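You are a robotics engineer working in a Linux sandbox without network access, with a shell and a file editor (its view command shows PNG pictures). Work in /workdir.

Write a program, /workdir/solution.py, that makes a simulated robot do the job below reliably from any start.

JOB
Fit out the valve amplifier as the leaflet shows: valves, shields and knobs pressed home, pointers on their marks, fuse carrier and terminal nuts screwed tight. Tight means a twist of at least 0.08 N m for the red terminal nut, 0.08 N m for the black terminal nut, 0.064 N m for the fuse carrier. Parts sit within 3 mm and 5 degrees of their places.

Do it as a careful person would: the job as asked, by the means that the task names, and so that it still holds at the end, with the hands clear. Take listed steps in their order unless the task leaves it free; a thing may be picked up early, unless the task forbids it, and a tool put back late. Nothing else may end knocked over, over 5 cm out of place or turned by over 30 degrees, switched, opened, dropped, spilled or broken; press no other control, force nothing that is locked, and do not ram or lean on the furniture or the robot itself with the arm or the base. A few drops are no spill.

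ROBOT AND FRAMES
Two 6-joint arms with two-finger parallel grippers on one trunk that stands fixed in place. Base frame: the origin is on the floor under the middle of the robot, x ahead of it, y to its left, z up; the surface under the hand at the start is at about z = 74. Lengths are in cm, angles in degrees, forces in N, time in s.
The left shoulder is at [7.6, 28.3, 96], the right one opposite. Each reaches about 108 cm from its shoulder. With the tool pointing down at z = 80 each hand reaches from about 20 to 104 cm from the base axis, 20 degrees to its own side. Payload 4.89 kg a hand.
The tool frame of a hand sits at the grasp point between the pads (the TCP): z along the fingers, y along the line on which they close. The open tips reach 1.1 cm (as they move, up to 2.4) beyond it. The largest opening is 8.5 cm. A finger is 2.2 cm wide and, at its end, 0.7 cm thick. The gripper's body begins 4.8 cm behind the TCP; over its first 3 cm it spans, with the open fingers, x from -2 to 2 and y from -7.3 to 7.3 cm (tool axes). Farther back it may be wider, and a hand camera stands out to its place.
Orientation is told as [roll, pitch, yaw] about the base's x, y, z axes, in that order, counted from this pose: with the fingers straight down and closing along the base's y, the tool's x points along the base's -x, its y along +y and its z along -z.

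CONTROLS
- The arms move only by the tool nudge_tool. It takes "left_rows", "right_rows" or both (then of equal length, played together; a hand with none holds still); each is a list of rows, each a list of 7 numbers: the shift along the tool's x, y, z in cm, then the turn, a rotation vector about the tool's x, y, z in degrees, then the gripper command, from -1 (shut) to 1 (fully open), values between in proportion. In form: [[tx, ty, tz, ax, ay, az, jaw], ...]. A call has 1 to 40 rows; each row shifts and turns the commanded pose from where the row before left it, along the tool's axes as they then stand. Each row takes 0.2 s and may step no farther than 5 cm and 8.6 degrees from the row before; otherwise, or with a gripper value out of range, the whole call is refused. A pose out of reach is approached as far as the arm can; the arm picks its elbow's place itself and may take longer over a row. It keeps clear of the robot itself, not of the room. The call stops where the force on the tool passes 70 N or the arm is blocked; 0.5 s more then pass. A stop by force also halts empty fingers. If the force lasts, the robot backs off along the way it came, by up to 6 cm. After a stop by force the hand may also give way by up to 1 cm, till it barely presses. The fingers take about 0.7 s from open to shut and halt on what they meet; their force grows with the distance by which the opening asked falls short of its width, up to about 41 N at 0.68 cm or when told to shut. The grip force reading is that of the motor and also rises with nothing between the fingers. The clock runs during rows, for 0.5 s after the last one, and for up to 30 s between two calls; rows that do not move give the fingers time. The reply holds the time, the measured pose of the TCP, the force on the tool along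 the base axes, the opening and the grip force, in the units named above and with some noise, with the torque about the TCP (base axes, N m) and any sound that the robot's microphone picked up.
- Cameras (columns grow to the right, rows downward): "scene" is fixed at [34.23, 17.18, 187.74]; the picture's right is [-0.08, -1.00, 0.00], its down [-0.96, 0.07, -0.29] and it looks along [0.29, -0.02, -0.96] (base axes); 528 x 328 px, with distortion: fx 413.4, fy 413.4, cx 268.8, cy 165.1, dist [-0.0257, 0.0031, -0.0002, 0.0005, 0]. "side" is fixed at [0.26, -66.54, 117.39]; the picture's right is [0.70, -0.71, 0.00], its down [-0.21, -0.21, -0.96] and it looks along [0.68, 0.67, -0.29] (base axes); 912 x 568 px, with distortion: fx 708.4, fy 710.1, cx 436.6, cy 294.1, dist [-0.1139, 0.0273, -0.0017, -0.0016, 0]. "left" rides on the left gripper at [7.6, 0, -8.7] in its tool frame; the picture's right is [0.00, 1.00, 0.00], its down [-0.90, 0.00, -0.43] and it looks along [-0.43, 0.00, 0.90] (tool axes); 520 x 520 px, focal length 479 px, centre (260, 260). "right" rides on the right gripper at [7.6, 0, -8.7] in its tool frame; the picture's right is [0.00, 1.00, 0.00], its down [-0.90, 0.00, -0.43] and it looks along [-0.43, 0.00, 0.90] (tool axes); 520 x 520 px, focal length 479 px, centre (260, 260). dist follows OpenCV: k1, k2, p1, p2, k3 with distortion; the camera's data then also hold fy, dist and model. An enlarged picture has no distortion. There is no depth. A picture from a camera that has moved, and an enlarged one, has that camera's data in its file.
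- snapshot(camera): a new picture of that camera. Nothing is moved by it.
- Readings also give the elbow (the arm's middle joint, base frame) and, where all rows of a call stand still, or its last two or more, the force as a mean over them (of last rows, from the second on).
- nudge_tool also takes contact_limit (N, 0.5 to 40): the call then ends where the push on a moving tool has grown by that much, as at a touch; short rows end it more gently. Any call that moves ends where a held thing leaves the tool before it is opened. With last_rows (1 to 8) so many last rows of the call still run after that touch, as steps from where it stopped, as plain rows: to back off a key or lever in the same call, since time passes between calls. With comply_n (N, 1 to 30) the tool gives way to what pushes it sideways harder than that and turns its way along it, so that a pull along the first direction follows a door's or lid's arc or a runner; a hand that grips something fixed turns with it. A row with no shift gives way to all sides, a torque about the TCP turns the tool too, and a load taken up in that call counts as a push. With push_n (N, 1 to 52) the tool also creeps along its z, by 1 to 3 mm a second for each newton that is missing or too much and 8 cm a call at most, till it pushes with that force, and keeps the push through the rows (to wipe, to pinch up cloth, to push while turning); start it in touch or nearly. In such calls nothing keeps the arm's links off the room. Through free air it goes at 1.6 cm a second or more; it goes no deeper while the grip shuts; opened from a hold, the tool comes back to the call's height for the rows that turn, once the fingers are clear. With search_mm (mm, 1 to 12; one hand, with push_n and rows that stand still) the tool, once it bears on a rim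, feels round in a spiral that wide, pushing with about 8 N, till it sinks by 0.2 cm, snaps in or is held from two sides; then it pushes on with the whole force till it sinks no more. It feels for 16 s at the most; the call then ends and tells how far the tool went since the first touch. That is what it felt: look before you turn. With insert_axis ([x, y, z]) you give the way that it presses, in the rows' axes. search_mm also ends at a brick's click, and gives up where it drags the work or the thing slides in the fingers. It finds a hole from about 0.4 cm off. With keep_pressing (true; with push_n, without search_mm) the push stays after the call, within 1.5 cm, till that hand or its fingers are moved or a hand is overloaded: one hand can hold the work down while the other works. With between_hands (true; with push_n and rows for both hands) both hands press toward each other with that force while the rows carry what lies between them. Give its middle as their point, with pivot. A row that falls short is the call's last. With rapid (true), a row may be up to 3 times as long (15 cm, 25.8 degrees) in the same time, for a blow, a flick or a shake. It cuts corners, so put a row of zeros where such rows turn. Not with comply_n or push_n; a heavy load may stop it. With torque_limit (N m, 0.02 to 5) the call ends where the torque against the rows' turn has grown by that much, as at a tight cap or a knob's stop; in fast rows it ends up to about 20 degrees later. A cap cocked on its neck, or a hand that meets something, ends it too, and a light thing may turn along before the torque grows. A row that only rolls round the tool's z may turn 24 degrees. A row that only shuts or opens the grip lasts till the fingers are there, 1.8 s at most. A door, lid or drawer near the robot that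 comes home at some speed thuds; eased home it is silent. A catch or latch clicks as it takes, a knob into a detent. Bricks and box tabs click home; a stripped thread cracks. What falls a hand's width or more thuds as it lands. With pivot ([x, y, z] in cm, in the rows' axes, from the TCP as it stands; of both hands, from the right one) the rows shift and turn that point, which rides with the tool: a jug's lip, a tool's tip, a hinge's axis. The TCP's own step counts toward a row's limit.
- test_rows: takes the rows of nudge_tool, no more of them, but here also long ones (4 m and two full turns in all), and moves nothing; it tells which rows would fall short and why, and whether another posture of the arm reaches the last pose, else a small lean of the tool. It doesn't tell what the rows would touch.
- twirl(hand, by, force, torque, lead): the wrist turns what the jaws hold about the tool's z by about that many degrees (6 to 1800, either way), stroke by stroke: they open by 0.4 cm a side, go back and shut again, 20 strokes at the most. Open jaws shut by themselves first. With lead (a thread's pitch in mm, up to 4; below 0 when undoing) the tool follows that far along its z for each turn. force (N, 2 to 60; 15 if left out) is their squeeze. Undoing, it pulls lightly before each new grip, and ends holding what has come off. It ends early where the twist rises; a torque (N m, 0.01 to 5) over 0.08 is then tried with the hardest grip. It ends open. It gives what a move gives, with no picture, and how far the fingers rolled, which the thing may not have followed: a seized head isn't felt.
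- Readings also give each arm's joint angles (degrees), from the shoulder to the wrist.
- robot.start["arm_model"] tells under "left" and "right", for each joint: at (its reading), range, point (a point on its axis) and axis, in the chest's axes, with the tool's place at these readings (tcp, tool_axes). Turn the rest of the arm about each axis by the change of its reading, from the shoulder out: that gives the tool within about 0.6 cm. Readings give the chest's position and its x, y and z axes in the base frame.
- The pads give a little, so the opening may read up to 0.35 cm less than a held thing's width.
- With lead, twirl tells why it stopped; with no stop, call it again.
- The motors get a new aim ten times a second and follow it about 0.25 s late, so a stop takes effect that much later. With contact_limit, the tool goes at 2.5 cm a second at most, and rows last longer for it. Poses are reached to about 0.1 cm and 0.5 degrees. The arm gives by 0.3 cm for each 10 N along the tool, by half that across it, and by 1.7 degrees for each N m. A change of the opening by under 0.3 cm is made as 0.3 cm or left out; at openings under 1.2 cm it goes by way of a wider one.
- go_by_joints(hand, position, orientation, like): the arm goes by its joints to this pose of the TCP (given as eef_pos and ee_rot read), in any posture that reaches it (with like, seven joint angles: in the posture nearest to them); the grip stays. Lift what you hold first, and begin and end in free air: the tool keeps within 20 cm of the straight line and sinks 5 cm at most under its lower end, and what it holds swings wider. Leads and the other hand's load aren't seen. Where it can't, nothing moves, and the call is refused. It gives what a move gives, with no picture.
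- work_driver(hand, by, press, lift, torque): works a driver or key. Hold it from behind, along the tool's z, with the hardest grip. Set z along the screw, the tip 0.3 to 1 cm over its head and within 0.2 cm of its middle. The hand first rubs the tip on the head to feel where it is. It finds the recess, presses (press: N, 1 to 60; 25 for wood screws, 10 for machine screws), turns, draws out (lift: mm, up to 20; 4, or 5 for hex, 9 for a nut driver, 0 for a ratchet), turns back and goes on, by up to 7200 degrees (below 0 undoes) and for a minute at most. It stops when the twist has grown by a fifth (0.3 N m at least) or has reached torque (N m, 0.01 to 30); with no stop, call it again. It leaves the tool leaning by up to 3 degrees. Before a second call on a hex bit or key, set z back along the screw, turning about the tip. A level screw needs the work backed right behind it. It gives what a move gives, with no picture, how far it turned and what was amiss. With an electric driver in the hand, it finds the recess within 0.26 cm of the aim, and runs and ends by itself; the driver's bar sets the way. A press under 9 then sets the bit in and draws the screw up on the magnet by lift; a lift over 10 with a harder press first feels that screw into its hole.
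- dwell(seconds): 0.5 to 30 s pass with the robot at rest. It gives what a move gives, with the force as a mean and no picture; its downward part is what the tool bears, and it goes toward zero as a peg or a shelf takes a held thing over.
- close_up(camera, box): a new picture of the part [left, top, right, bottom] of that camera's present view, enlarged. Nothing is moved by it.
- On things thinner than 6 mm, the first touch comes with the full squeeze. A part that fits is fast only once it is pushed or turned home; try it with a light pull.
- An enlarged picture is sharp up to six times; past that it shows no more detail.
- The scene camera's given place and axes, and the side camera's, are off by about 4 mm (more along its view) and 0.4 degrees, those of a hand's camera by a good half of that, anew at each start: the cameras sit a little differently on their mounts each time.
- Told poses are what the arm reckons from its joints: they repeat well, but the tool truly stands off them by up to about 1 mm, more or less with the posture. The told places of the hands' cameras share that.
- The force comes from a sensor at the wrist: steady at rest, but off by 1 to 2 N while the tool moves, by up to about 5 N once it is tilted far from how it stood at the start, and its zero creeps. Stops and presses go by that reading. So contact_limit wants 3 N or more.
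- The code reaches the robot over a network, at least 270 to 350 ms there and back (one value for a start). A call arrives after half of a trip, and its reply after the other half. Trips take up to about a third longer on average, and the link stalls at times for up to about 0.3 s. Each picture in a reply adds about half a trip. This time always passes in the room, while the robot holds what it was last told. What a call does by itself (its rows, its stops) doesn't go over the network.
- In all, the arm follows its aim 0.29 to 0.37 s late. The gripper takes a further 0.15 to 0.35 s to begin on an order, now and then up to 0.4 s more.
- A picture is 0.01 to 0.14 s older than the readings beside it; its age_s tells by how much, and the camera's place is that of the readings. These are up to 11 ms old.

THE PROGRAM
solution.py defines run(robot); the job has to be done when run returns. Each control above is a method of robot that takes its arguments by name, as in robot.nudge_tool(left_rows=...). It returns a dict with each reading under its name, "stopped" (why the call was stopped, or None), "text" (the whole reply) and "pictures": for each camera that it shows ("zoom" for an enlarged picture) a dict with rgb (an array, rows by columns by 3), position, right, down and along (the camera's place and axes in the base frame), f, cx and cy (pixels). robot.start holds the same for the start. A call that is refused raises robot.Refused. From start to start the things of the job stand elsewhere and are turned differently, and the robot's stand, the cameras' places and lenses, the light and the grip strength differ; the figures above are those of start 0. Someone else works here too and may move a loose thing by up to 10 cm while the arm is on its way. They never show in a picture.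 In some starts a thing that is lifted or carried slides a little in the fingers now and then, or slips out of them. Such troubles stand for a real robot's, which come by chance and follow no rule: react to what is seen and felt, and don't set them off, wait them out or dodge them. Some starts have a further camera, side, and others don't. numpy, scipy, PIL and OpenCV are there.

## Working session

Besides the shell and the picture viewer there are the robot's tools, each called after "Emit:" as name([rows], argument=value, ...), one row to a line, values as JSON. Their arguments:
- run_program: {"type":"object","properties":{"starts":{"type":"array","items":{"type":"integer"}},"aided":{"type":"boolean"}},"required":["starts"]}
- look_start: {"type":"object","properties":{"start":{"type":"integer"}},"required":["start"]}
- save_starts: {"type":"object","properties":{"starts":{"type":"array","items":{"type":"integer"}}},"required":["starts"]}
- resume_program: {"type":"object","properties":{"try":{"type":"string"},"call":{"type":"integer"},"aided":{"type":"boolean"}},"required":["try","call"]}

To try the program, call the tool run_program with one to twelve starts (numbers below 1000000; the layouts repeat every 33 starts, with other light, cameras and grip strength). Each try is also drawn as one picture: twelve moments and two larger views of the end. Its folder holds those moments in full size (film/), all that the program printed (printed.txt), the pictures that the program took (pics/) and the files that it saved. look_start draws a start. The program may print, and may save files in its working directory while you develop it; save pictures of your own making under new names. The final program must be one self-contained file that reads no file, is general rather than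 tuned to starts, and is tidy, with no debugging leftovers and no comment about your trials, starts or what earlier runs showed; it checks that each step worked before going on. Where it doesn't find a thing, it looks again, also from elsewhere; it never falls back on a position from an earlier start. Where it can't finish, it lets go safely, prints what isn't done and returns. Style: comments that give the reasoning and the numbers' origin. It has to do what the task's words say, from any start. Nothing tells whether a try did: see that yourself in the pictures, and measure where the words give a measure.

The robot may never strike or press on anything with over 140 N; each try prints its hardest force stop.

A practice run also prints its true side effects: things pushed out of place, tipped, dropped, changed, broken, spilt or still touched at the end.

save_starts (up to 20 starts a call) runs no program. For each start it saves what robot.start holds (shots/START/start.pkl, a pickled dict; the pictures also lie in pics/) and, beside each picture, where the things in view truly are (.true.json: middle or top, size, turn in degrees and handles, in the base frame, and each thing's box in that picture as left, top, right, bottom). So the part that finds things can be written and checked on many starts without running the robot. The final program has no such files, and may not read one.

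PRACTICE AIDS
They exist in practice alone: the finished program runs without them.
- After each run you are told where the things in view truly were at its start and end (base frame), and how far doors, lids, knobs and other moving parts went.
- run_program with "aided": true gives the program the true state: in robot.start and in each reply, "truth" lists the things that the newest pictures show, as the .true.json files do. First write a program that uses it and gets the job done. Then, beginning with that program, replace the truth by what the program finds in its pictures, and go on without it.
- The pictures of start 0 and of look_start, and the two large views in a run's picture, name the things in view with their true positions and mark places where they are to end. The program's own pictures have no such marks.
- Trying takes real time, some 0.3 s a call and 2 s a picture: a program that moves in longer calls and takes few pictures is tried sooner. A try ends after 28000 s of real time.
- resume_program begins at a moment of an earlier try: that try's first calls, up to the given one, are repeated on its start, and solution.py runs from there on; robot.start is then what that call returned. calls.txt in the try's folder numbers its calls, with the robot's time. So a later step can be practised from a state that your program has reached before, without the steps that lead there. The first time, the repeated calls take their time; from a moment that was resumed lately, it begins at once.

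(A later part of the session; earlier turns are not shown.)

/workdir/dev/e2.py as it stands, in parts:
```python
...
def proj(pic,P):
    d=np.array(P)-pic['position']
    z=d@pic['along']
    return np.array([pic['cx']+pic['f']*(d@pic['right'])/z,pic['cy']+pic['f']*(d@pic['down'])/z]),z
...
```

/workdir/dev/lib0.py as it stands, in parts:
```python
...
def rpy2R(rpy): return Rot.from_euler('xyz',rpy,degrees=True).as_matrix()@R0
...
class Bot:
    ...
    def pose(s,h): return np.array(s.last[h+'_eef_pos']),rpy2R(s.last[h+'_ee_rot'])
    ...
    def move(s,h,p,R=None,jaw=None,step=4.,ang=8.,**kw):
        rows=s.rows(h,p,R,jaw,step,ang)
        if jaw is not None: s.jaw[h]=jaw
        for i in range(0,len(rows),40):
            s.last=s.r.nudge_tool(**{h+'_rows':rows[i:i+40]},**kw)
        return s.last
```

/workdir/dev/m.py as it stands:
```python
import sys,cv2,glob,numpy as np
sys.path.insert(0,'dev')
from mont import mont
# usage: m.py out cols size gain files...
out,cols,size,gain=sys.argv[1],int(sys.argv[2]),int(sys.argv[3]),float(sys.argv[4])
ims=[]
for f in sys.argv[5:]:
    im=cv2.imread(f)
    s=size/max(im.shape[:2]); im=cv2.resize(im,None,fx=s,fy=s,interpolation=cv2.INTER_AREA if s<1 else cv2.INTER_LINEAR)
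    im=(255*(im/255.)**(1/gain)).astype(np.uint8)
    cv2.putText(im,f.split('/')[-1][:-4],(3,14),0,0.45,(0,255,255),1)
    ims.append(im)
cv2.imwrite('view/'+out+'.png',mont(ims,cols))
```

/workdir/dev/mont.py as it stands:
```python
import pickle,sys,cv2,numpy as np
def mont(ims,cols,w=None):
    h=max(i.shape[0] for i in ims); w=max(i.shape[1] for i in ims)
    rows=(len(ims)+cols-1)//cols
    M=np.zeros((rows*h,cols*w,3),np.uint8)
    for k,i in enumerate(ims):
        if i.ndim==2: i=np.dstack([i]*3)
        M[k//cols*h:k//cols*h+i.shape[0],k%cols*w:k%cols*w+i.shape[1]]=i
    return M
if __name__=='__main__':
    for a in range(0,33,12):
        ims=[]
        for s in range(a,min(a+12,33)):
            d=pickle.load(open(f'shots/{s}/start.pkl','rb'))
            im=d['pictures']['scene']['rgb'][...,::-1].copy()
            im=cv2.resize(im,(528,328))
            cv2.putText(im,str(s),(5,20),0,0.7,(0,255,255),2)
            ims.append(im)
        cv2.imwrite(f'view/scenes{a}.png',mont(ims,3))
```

View /workdir/view/a.png

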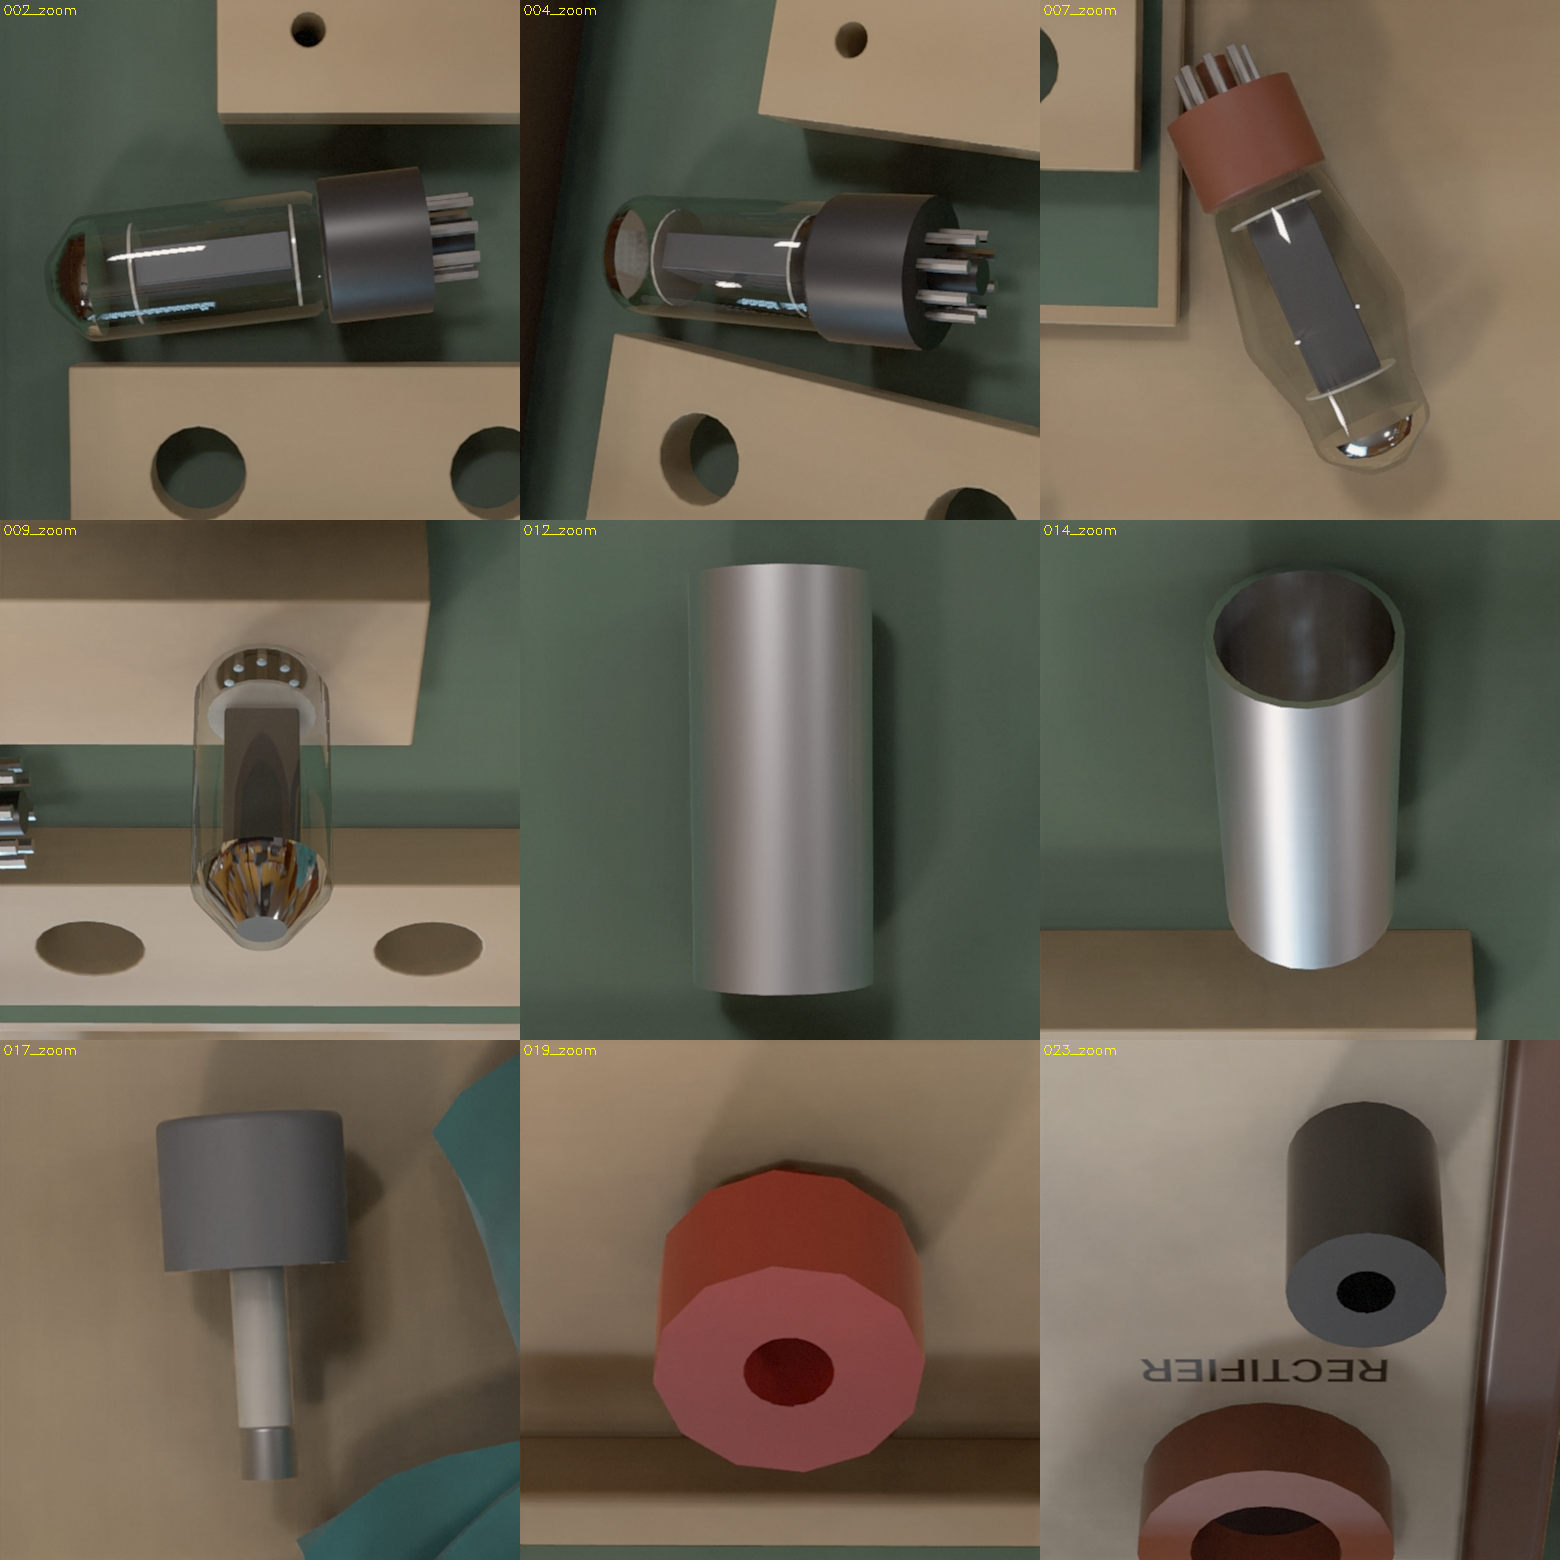

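View /workdir/view/b.png

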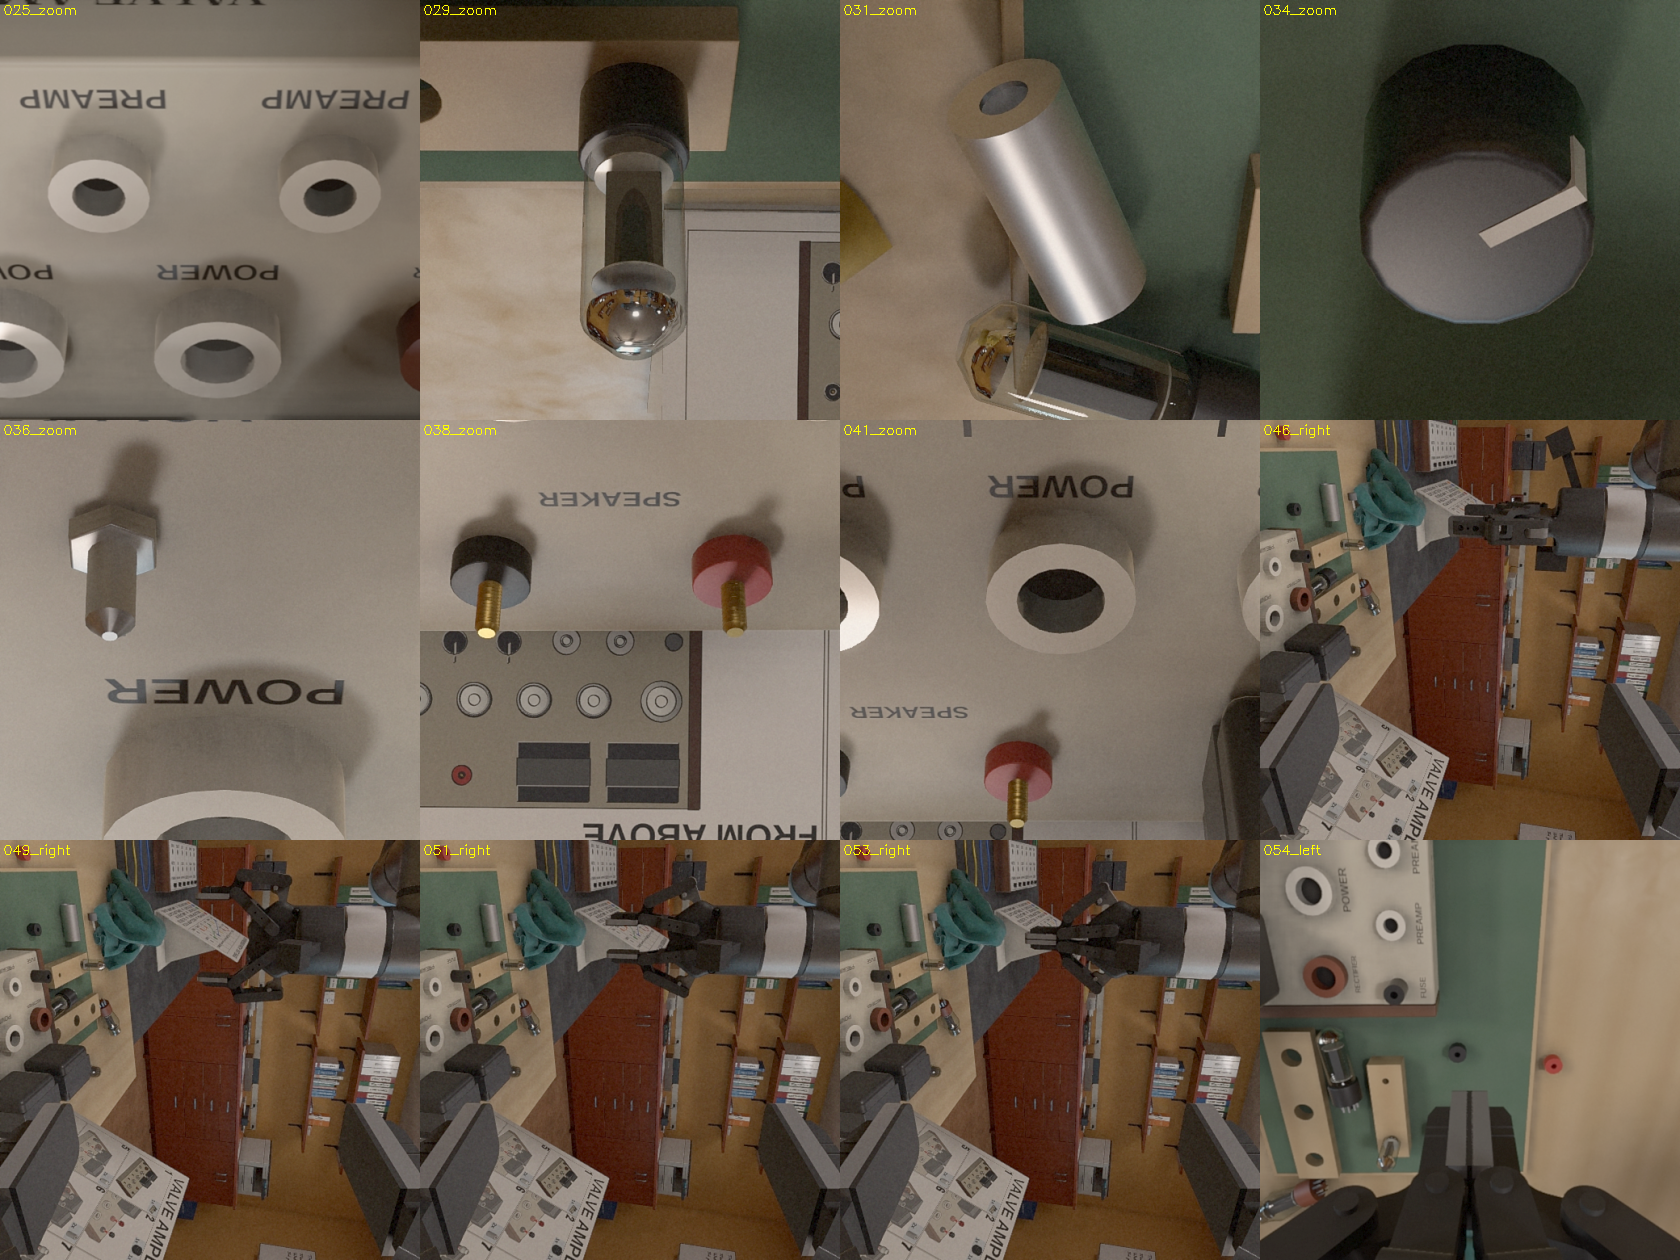

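```bash
cd /workdir; cat > dev/e3.py <<'EOF'
CAMP=np.array([7.6,0,-8.7]); CAMA=np.array([-0.4294,0,0.9031])
def view(b,h,P,rpy,dist,zoom=None):
    R=rpy2R(rpy)
    a=np.array([-np.sin(np.radians(16)),0,np.cos(np.radians(16))])
    p=np.array(P)-R@(CAMP+a*dist)
    r=b.move(h,p,R)
    if r['stopped']: print(r['text'])
    b.last=b.r.dwell(seconds=0.5)
    b.r.snapshot(camera=h)
    if zoom: b.r.close_up(camera=h,box=[130,50,390,310])
def run(robot):
    b=Bot(robot)
    b.move('left',[50,42,105],rpy2R([0,0,0]))
    for P,rpy,d in (([73,3,80],[0,15,0],45),([73,0,80],[0,10,60],42),([73,0,80],[0,-15,0],40),([73,0,80],[0,10,-70],42),([73,0,80],[20,-10,-70],42),([73,-25,76],[0,15,0],45),([73,-25,76],[0,-10,40],45),([90,3,88],[0,-30,20],50)):
        view(b,'right',P,rpy,d,True)
    b.move('right',[50,-42,105],rpy2R([0,0,0]))
    for P,rpy,d in (([73,3,80],[0,15,0],45),([73,6,80],[0,10,-60],42),([73,6,80],[0,-15,0],40),([73,6,80],[0,10,70],42),([73,6,80],[-20,-10,70],42),([73,32,76],[0,15,0],45),([73,32,76],[0,-10,-40],45),([90,3,88],[0,-30,-70],50)):
        view(b,'left',P,rpy,d,True)
EOF
cat dev/lib0.py dev/e3.py > solution.py
```

```text
(no output)
```

Emit:
run_program(starts=[0,3])

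```text
start 0: the program ran to its end; ended at 82 s after 66 calls; force stops 0; side effects: none; picture: runs/005_start0/film.png
truly, at the start (base frame, cm): rectifier valve middle [83.7, 47.1, 75.9], turned 115.0 degrees; power valve middle [74.0, 27.4, 76.4], turned -163.0 degrees; power valve middle [91.2, 35.2, 75.6], turned -39.0 degrees; power valve middle [79.0, -22.0, 79.9], turned -90.0 degrees; power valve middle [83.6, -34.8, 76.4], turned 170.0 degrees; small valve middle [69.0, 36.5, 79.0], turned -90.0 degrees; valve shield middle [61.4, 36.0, 76.2], turned 91.0 degrees; small valve middle [69.0, -22.0, 79.0], turned -90.0 degrees; valve shield middle [76.8, -36.8, 76.2], turned -69.0 degrees; pointer knob middle [56.3, -11.6, 75.7], turned 32.0 degrees; pointer knob middle [50.0, 2.4, 74.9], turned -155.0 degrees; pointer knob middle [60.9, -30.8, 75.7], turned -122.0 degrees; red terminal nut middle [50.6, 27.6, 74.7], turned 7.0 degrees; black terminal nut middle [61.2, 25.7, 75.5], turned -51.0 degrees; fuse carrier middle [62.6, 47.4, 74.9], turned 93.0 degrees; teal recital t-shirt middle [63.9, 59.0, 77.5], its own corners (two of the hem, then the upper outer ends) [[55.8, 59.5, 74.2], [63.4, 61.3, 74.1], [65.5, 49.1, 74.1], [57.9, 66.3, 74.3]], the middle of its top edge [73.1, 53.7, 74.2], 17% lying open
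truly, at the end (base frame, cm): rectifier valve middle [83.7, 47.1, 75.9], turned 115.0 degrees; power valve middle [74.0, 27.4, 76.4], turned -163.0 degrees; power valve middle [91.2, 35.2, 75.6], turned -39.0 degrees; power valve middle [79.0, -22.0, 79.9], turned -90.0 degrees; power valve middle [83.6, -34.8, 76.4], turned 170.0 degrees; small valve middle [69.0, 36.5, 79.0], turned -90.0 degrees; valve shield middle [61.4, 36.0, 76.2], turned 91.0 degrees; small valve middle [69.0, -22.0, 79.0], turned -90.0 degrees; valve shield middle [76.8, -36.8, 76.2], turned -69.0 degrees; pointer knob middle [56.3, -11.6, 75.7], turned 32.0 degrees; pointer knob middle [50.0, 2.4, 74.9], turned -155.0 degrees; pointer knob middle [60.9, -30.8, 75.7], turned -122.0 degrees; red terminal nut middle [50.6, 27.6, 74.7], turned 7.0 degrees; black terminal nut middle [61.2, 25.7, 75.5], turned -51.0 degrees; fuse carrier middle [62.6, 47.4, 74.9], turned 93.0 degrees; duster middle [67.7, -49.2, 75.6], its own corners [[80.3, -41.3, 74.1], [71.6, -47.3, 74.0], [61.4, -55.9, 74.1], [73.9, -52.9, 75.8]], 27% lying open

start 3: the program ran to its end; ended at 85 s after 66 calls; force stops 0; side effects: none; picture: runs/005_start3/film.png
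truly, at the start (base frame, cm): rectifier valve middle [89.2, 30.0, 75.9], turned -17.0 degrees; power valve middle [84.7, 40.6, 76.3], turned 152.0 degrees; power valve middle [79.0, 26.0, 79.9], turned -90.0 degrees; power valve middle [86.6, -22.6, 76.0], turned -117.0 degrees; power valve middle [81.7, -34.5, 76.4], turned -89.0 degrees; small valve middle [69.0, 36.5, 79.0], turned -90.0 degrees; valve shield middle [53.1, 29.1, 76.2], turned 80.0 degrees; small valve middle [69.0, -22.0, 79.0], turned -90.0 degrees; valve shield middle [72.0, -31.0, 76.2], turned -124.0 degrees; pointer knob middle [50.4, -14.5, 74.9], turned 75.0 degrees; pointer knob middle [56.1, -7.3, 75.7], turned 173.0 degrees; pointer knob middle [63.5, -34.7, 75.7], turned 112.0 degrees; red terminal nut middle [62.4, 27.8, 75.5], turned -172.0 degrees; black terminal nut middle [53.6, 12.0, 75.5], turned -30.0 degrees; fuse carrier middle [70.9, 40.0, 75.7], turned -120.0 degrees; amplifier chassis middle [73.0, 3.0, 80.5], turned -90.0 degrees
truly, at the end (base frame, cm): rectifier valve middle [89.2, 30.0, 75.9], turned -17.0 degrees; power valve middle [84.7, 40.6, 76.3], turned 152.0 degrees; power valve middle [79.0, 26.0, 79.9], turned -90.0 degrees; power valve middle [86.6, -22.6, 76.0], turned -117.0 degrees; power valve middle [81.7, -34.5, 76.4], turned -89.0 degrees; small valve middle [69.0, 36.5, 79.0], turned -90.0 degrees; valve shield middle [53.1, 29.1, 76.2], turned 80.0 degrees; small valve middle [69.0, -22.0, 79.0], turned -90.0 degrees; valve shield middle [72.0, -31.0, 76.2], turned -124.0 degrees; pointer knob middle [50.4, -14.5, 74.9], turned 75.0 degrees; pointer knob middle [56.1, -7.3, 75.7], turned 173.0 degrees; pointer knob middle [63.5, -34.7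, 75.7], turned 112.0 degrees; red terminal nut middle [62.4, 27.8, 75.5], turned -172.0 degrees; black terminal nut middle [53.6, 12.0, 75.5], turned -30.0 degrees; fuse carrier middle [70.9, 40.0, 75.7], turned -120.0 degrees; duster middle [67.7, -49.2, 75.6], its own corners [[80.3, -41.3, 74.1], [71.6, -47.3, 74.0], [61.4, -55.9, 74.1], [73.9, -52.9, 75.8]], 27% lying open
```

```bash
cd /workdir; ls runs; P=$(ls -d runs/*_start0 | tail -1)/pics; python3 dev/m.py a 4 400 1.3 $(ls $P/*right.png | tail -8) $(ls $P/*left.png | tail -8)
```

```text
003_start0
004_start0
005_start0
005_start3
```

View /workdir/view/a.png

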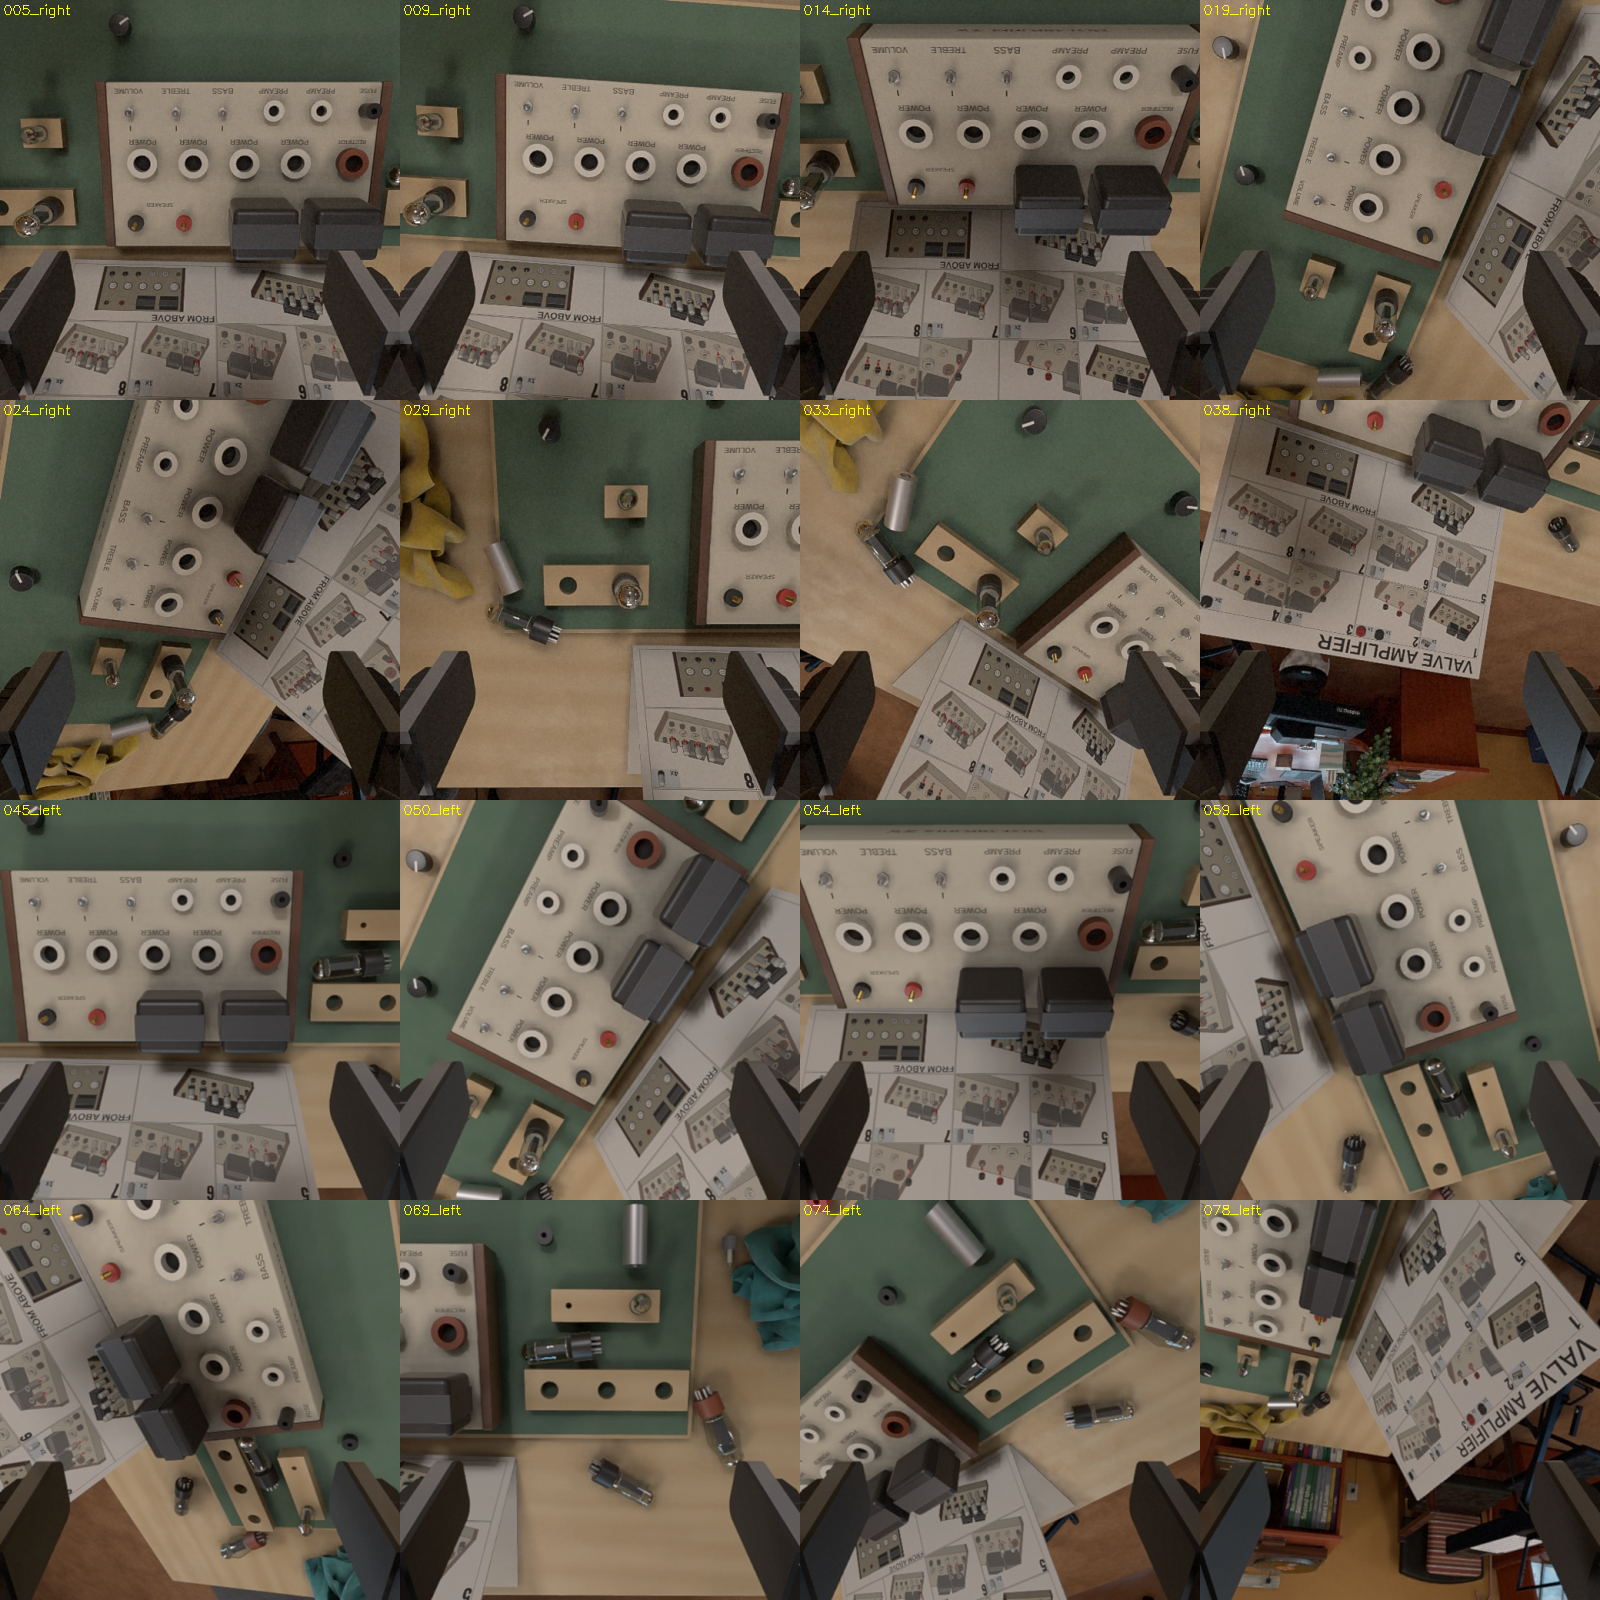

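```bash
cd /workdir; cat > dev/io_.py <<'EOF'
import json,cv2,numpy as np,glob
def load(f):
    d=json.load(open(f[:-4]+'.json'))
    for k in('position','right','down','along'): d[k]=np.array(d[k],float)
    d['rgb']=cv2.imread(f)[...,::-1].copy(); d['file']=f
    return d
EOF
cat > dev/o1.py <<'EOF'
import sys; sys.path.insert(0,'dev')
from io_ import *
def ortho(p,z,x0,x1,y0,y1,res):
    X,Y=np.meshgrid(np.arange(x1,x0,-res),np.arange(y1,y0,-res),indexing='ij')
    d=np.dstack([X,Y,X*0+z])-p['position']; w=d@p['along']
    return cv2.remap(p['rgb'],(p['cx']-.5+p['f']*(d@p['right'])/w).astype('f'),(p['cy']-.5+p['f']*(d@p['down'])/w).astype('f'),cv2.INTER_CUBIC)
P='runs/005_start0/pics/'
a=[load(P+n) for n in('005_right.png','014_right.png','019_right.png','024_right.png')]
# chassis top height by agreement of views
for z in np.arange(79.4,81.2,0.2):
    o=[cv2.cvtColor(ortho(p,z,63.5,65.5,-11,5,0.05),cv2.COLOR_RGB2GRAY).astype('f') for p in a]
    o=[x-cv2.GaussianBlur(x,(0,0),6) for x in o]
    print(round(z,1),[round(float(np.corrcoef(o[0].ravel(),x.ravel())[0,1]),2) for x in o[1:]])
im=ortho(a[0],80.3,60,86,-17,23,0.025)[...,::-1].copy()
for x in range(60,86,2):
    cv2.line(im,(0,int((86-x)*40)),(12,int((86-x)*40)),(0,255,255)); cv2.putText(im,str(x-73),(14,int((86-x)*40)+4),0,.4,(0,255,255))
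for y in range(-17,23,2):
    cv2.line(im,(int((23-y)*40),0),(int((23-y)*40),12),(0,255,255)); cv2.putText(im,str(y-3),(int((23-y)*40)-6,26),0,.4,(0,255,255))
cv2.imwrite('view/a.png',im)
EOF
python3 dev/o1.py
```

```text
79.4 [0.03, 0.4, 0.05]
79.6 [0.03, 0.37, -0.12]
79.8 [0.73, 0.24, 0.03]
80.0 [0.69, 0.08, 0.61]
80.2 [0.06, 0.0, 0.27]
80.4 [0.11, 0.01, -0.19]
80.6 [0.24, 0.07, 0.03]
80.8 [-0.08, 0.09, 0.09]
81.0 [-0.08, 0.06, -0.02]
```

View /workdir/view/a.png

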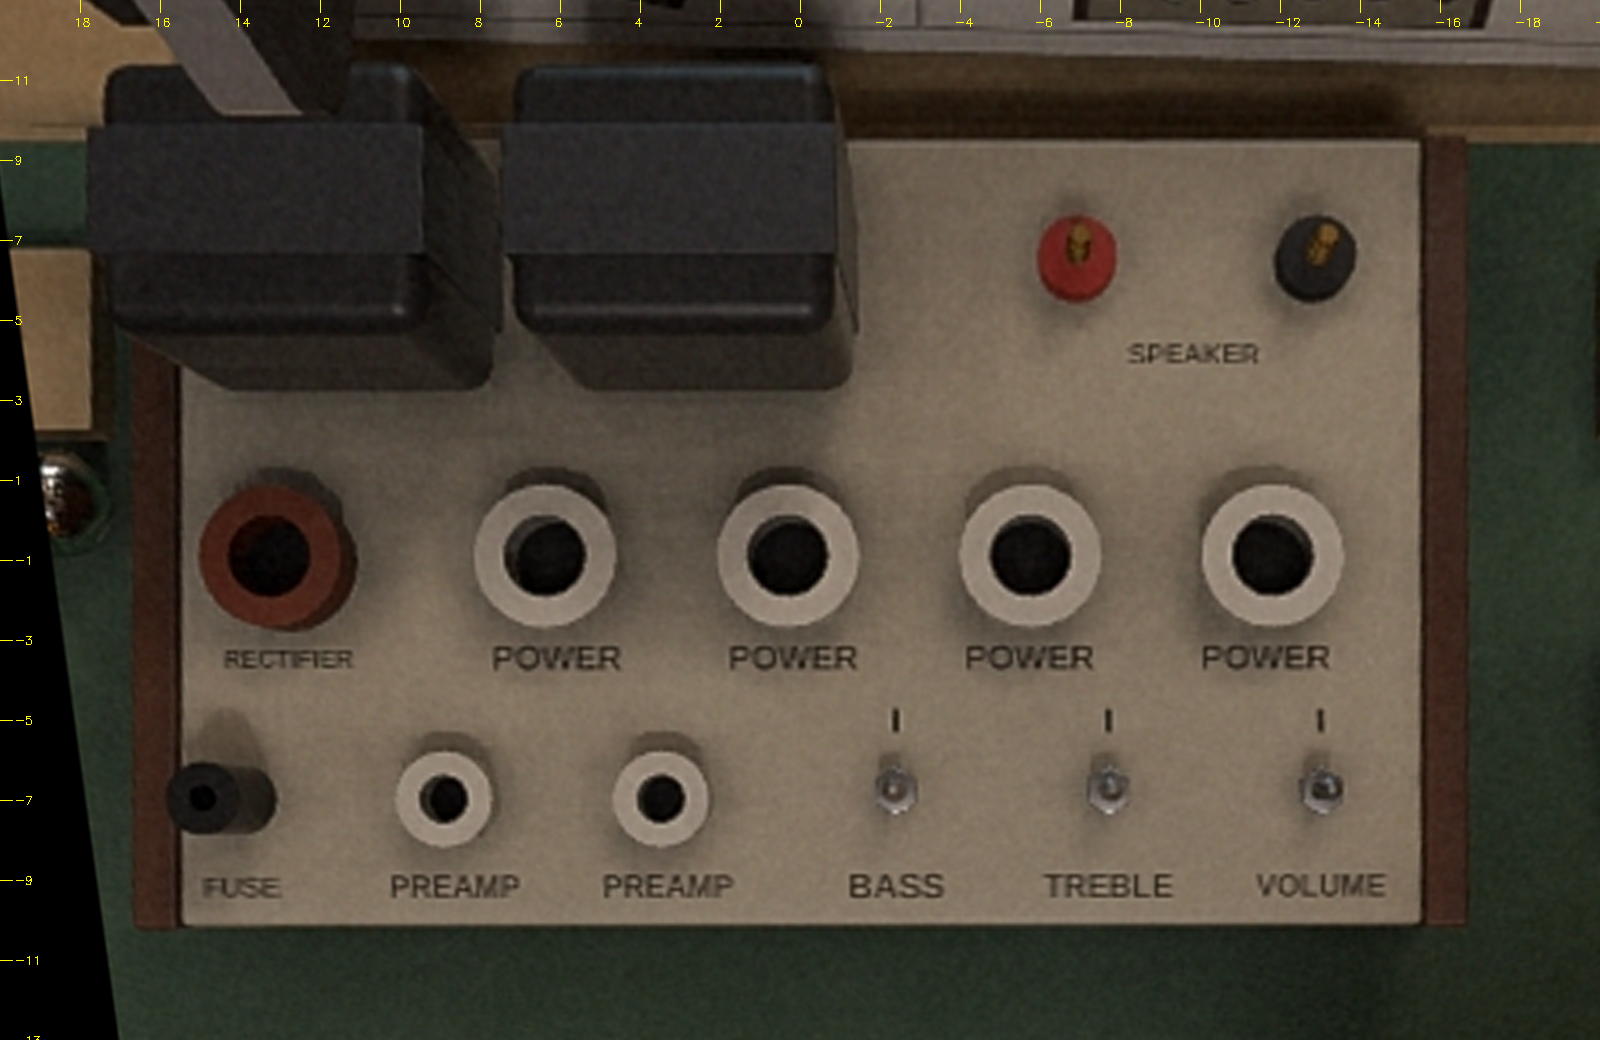

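```bash
cd /workdir; cat > dev/ba.py <<'EOF'
import sys; sys.path.insert(0,'dev')
from io_ import *
from scipy.spatial.transform import Rotation as Rot
from scipy.optimize import least_squares
from scipy.ndimage import map_coordinates
np.set_printoptions(precision=3,suppress=True,linewidth=150)
pics=[]
for si,s in enumerate(('runs/005_start0','runs/005_start3')):
    hand=None
    for f in sorted(glob.glob(s+'/pics/*.png')):
        if '000_' in f: continue
        if 'right' in f: hand=0
        if 'left' in f: hand=1
        p=load(f); p['cam']=si*2+hand; p['g']=cv2.GaussianBlur(np.log(p['rgb'].astype('f')+12),(0,0),1.0)
        if 'zoom' in f: p['pose']=pics[-1]['pose']
        else: p['pose']=(pics[-1]['pose']+1) if pics else 0
        pics.append(p)
NP=pics[-1]['pose']+1
# circles: name: x,y,z,r, polarity (+1: brighter outside)
C={}
for i,y in enumerate((6,0,-6,-12)):
    C[f'pw{i}']=[-0.8,y,81.1,0.98,1]
C['rect']=[-0.8,12.6,81.1,0.98,1]; C['recto']=[-0.8,12.6,81.1,1.7,1]
C['pre0']=[-6.7,8.7,80.7,0.58,1];C['pre1']=[-6.7,3.3,80.7,0.58,1]
C['fuse']=[-6.7,13.8,82.3,0.33,1];C['fuseo']=[-6.7,13.8,82.3,0.9,0]
C['red']=[6.5,-7,80.6,0.98,0];C['black']=[6.5,-13,80.6,0.98,0]
for i,y in enumerate((23,30,37)): C[f'rl{i}']=[6,y,76.3,1.0,1]
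C['rr1']=[6,-32,76.3,1,1]; C['rs']=[-4,24.5,77,0.4,1]
names=list(C); X0=np.array([C[n][:4] for n in names],float)
def unpack(v):
    return v[:len(names)*4].reshape(-1,4), v[len(names)*4:len(names)*4+24].reshape(4,6), v[len(names)*4+24:].reshape(-1,3)
def proj(p,P,cal,off):
    R=np.array([p['right'],p['down'],p['along']])
    c=(P-p['position']-off[p['pose']])@R.T
    k=cal[p['cam']]
    c=Rot.from_rotvec(np.radians(k[3:])).apply(c-k[:3])
    return np.c_[p['cx']-.5+p['f']*c[:,0]/c[:,2],p['cy']-.5+p['f']*c[:,1]/c[:,2]]
A=np.linspace(0,2*np.pi,24,endpoint=False)
def pts(X,da=0):
    return (X[:,None,:3]+[73,3,0]+X[:,None,3:]*np.c_[np.cos(A+da),np.sin(A+da),0*A]).reshape(-1,3)
pol=np.repeat([C[n][4] for n in names],len(A))
v=np.r_[X0.ravel(),np.zeros(24),np.zeros(NP*3)]
for it,rng in enumerate((0.55,0.45,0.35,0.25,0.15,0.12,0.1)):
    X,cal,off=unpack(v); obs=[]
    for p in pics:
        uv=proj(p,pts(X),cal,off); t=proj(p,pts(X,0.01),cal,off)-uv; t/=np.linalg.norm(t,axis=1)[:,None]
        n=np.c_[t[:,1],-t[:,0]]; c=np.repeat(proj(p,X[:,:3]+[73,3,0],cal,off),len(A),0); n*=np.sign(((uv-c)*n).sum(1))[:,None]
        r=rng*p['f']/42; s=np.arange(-r-1,r+1.01,0.25)
        q=uv[:,None]+s[None,:,None]*n[:,None]
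        prof=np.stack([map_coordinates(p['g'][...,k],[q[...,1],q[...,0]],order=1,mode='nearest') for k in range(3)],-1)
        g=(prof[:,4:]-prof[:,:-4]); gs=np.where(pol[:,None]>0,g.mean(-1),np.linalg.norm(g,axis=-1)/1.7)
        j=gs.argmax(1); ok=(j>0)&(j<gs.shape[1]-1)&(gs.max(1)>0.04)&(uv>10).all(1)&(uv<510).all(1)
        if p['f']<600: ok&=~((uv[:,1]>320)&(abs(uv[:,0]-260)>150))
        if it<3: ok&=pol>0
        idx=np.nonzero(ok)[0]; obs.append((idx,(uv+s[2:-2][j][:,None]*n)[idx],n[idx]))
    def res(v):
        X,cal,off=unpack(v); P=pts(X)
        r=[((proj(p,P[i],cal,off)-m)*n).sum(1)*(1 if p['f']>600 else 1.5) for p,(i,m,n) in zip(pics,obs) if len(i)]
        return np.concatenate(r+[(X-X0).ravel()/0.5,cal.ravel()/0.2,off.ravel()/(0.002 if it<4 else 0.02)])
    def jac(v,r0):
        J=np.empty((len(r0),len(v)),'f')
        for k in range(len(v)):
            d=v.copy(); d[k]+=1e-4; J[:,k]=(res(d)-r0)/1e-4
        return J
    r=res(v); J=jac(v,r); dv=0*v; m=sum(len(o[0]) for o in obs)
    for k in range(12):
        e=r+J@dv; w=np.ones(len(r)); w[:m]=1/(1+(e[:m]/(rng*6))**2)**2
        dv=-np.linalg.solve((J*w[:,None]).T@J,(J*w[:,None]).T@r)
    v=v+dv; print(it,m,np.median(abs(e[:m])))
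X,cal,off=unpack(v)
for n,x in zip(names,X): print(n,x)
print(cal); print(off.std(0), abs(off).max(0))
import pickle; pickle.dump((cal,off),open('dev/cal005.pkl','wb'))
EOF
time python3 dev/ba.py
```

```text
0 8800 0.9605024649572
1 9022 0.751923032019089
2 8963 0.7288396725678071
3 10880 0.7099402045840641
4 10637 0.4256788923769551
5 10876 0.4122246238848277
6 10796 0.45011917728950096
pw0 [-0.789  6.119 81.173  0.993]
pw1 [-0.81   0.126 81.171  0.993]
pw2 [-0.827 -5.871 81.17   0.992]
pw3 [ -0.85  -11.851  81.177   0.997]
rect [-0.768 12.919 81.171  0.999]
recto [-0.765 12.921 80.006  1.747]
pre0 [-6.775  8.732 80.884  0.575]
pre1 [-6.792  3.337 80.869  0.584]
fuse [-6.766 14.133 82.16   0.299]
fuseo [-6.77  14.144 82.118  0.883]
red [ 6.779 -7.098 80.253  1.06 ]
black [  6.707 -13.056  80.461   1.083]
rl0 [ 6.068 22.918 76.136  1.055]
rl1 [ 6.088 29.907 76.149  1.068]
rl2 [ 6.09  36.908 76.158  1.071]
rr1 [  5.915 -32.018  76.144   1.101]
rs [-3.935 25.422 76.948  0.305]
[[ 0.162  0.287 -0.275 -0.1    0.322 -0.173]
 [ 0.044 -0.091  0.296  0.007  0.103 -0.101]
 [-0.159 -0.125  0.41  -0.035  0.093 -0.035]
 [ 0.087 -0.112 -0.427  0.089 -0.109 -0.154]]
[0.036 0.039 0.016] [0.102 0.119 0.046]
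real	0m6.616s
user	0m8.110s
sys	0m0.416s
```

```bash
cd /workdir; cat > dev/o2.py <<'EOF'
import sys; sys.path.insert(0,'dev')
from io_ import *
import pickle
from scipy.spatial.transform import Rotation as Rot
np.set_printoptions(precision=2,suppress=True)
cal,_=pickle.load(open('dev/cal005.pkl','rb'))
def fix(p,k):
    R=np.array([p['right'],p['down'],p['along']]); p['position']=p['position']+k[:3]@R
    R=Rot.from_rotvec(np.radians(k[3:])).as_matrix()@R; p['right'],p['down'],p['along']=R; return p
def bp(p,u,v,z):
    d=p['along']+p['right']*(u-p['cx'])/p['f']+p['down']*(v-p['cy'])/p['f']
    return p['position']+d*(z-p['position'][2])/d[2]
if __name__=='__main__':
    P='runs/004_start0/pics/'
    def seg(n,k,z,*uv):
        p=fix(load(P+n),cal[k]); q=np.array([bp(p,*x,z) for x in uv]); d=q[-1]-q[0]
        print(n,q.tolist() and q,np.linalg.norm(q-q[0],axis=1),np.degrees(np.arctan2(d[1],d[0])))
    seg('002_zoom.png',1,76.4,(478,235),(428,240),(322,250),(296,254),(132,274),(85,279),(45,284))
    seg('007_zoom.png',1,75.9,(170,60),(187,100),(228,186),(236,212),(312,380),(338,435),(352,470))
    seg('012_zoom.png',1,76.2,(260,572),(263,988))if 0 else None
    seg('012_zoom.png',1,76.2,(260,52),(263,468))
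    seg('017_zoom.png',1,74.9,(270,438),(266,388),(256,228),(250,84))
EOF
python3 dev/o2.py
cat > dev/e4.py <<'EOF'
np.set_printoptions(precision=2,suppress=True,linewidth=200)
def J(w): return float(np.clip(2*w/8.5-1,-1,1))
def rep(b,h,tag=''):
    r=b.last
    extra=[l for l in r['text'].split('\n') if not l.startswith(('left','right','chest','t:'))]
    print(tag,r['t'],r[h+'_eef_pos'],r[h+'_ee_rot'],'F',r[h+'_ft_force'],'T',r[h+'_torque'],'w',r[h+'_grip_width'],r[h+'_grasp_force'],r['stopped'],extra)
def nud(b,h,rows,tag='',**kw):
    b.last=b.r.nudge_tool(**{h+'_rows':[[float(x) for x in r] for r in rows]},**kw); rep(b,h,tag); return b.last
def go(b,h,p,R=None,jaw=None,step=4,**kw):
    b.move(h,p,R,jaw,step=step,**kw)
    if not kw:
        b.last=b.r.dwell(seconds=0.5)
        p0,R0_=b.pose(h)
        if np.linalg.norm(p0-p)>0.03: b.move(h,p,R)
    rep(b,h,'go')
def grip(b,h,j):
    b.jaw[h]=j; nud(b,h,[[0]*6+[j]]*3,'grip')
def steps(b,h,d,n,fmax):
    for i in range(n):
        R=b.pose(h)[1]
        r=nud(b,h,[[*(R.T@d),0,0,0,b.jaw[h]]]+[[0]*6+[b.jaw[h]]]*3,'  step')
        if abs(r[h+'_ft_force'][2])>fmax: break
def zoom(b,h,box=(160,200,360,400)): b.r.close_up(camera=h,box=list(box))
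def run(robot):
    b=Bot(robot)
    h='right'
    # knob: pointer at yaw 32
    R=rpy2R([0,0,32]); go(b,h,[56.3,-11.6,82],R,J(4)); zoom(b,h)
    go(b,h,[56.3,-11.6,77.6],R); zoom(b,h); grip(b,h,-1); zoom(b,h)
    go(b,h,[56.3,-11.6,88],R); R=rpy2R([0,0,0])
    go(b,h,[66.2,-4.7,88],R); zoom(b,h); go(b,h,[66.2,-4.7,85],R); zoom(b,h)
    steps(b,h,np.array([0,0,-0.2]),22,45); zoom(b,h)
    nud(b,h,[[0]*6+[-1]]*3,'still')
    grip(b,h,J(4)); go(b,h,[66.2,-4.7,88],R); zoom(b,h)
    # small valve
    go(b,h,[69,-22,90],R); go(b,h,[69,-22,81.6],R); zoom(b,h); grip(b,h,-1); zoom(b,h)
    go(b,h,[69,-22,91],R); go(b,h,[66.2,6.3,91],R);go(b,h,[66.2,6.3,86.8],R); zoom(b,h)
    steps(b,h,np.array([0,0,-0.2]),18,45); zoom(b,h)
    grip(b,h,J(4)); go(b,h,[66.2,6.3,92],R); zoom(b,h)
    # power valve
    go(b,h,[79,-22,95],R,J(4.5)); go(b,h,[79,-22,84],R); zoom(b,h); grip(b,h,-1); zoom(b,h)
    go(b,h,[79,-22,95],R); go(b,h,[72.2,-8.9,95],R);go(b,h,[72.2,-8.9,90.6],R); zoom(b,h,(160,100,360,300))
    steps(b,h,np.array([0,0,-0.2]),22,45); zoom(b,h,(160,100,360,300))
    grip(b,h,J(4.5)); go(b,h,[72.2,-8.9,96],R); zoom(b,h)
    go(b,h,[55,-30,100],R)
    h='left'
    go(b,h,[50.6,27.6,82],R,J(4));go(b,h,[50.6,27.6,76.7],R); grip(b,h,-1); zoom(b,h)
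    go(b,h,[50.6,27.6,95],R); go(b,h,[79.7,-4.1,95],R); go(b,h,[79.7,-4.1,85.2],R); zoom(b,h)
    steps(b,h,np.array([0,0,-0.15]),15,6); zoom(b,h)
    for i in range(2):
        b.last=robot.twirl(hand=h,by=1800,force=15,torque=0.12,lead=1.0); rep(b,h,'twirl'); zoom(b,h)
    go(b,h,[79.7,-4.1,92],R,J(4)); robot.snapshot(camera=h)
EOF
cat dev/lib0.py dev/e4.py > solution.py
```

```text
002_zoom.png [[73.46 32.35 76.4 ]
 [73.57 31.22 76.4 ]
 [73.79 28.81 76.4 ]
 [73.88 28.22 76.4 ]
 [74.33 24.48 76.4 ]
 [74.44 23.41 76.4 ]
 [74.55 22.49 76.4 ]] [0.   1.14 3.56 4.16 7.92 9.   9.92] -83.69284456902166
007_zoom.png [[78.79 44.73 75.9 ]
 [79.75 45.17 75.9 ]
 [81.81 46.22 75.9 ]
 [82.45 46.43 75.9 ]
 [86.57 48.42 75.9 ]
 [87.94 49.1  75.9 ]
 [88.82 49.48 75.9 ]] [ 0.    1.05  3.37  4.03  8.61 10.14 11.09] 25.33220739629635
012_zoom.png [[58.25 35.97 76.2 ]
 [64.54 36.01 76.2 ]] [0.   6.29] 0.39599850531509556
017_zoom.png [[64.31 47.45 74.9 ]
 [63.84 47.41 74.9 ]
 [62.33 47.32 74.9 ]
 [60.99 47.27 74.9 ]] [0.   0.48 1.99 3.33] -176.8443078795607
```

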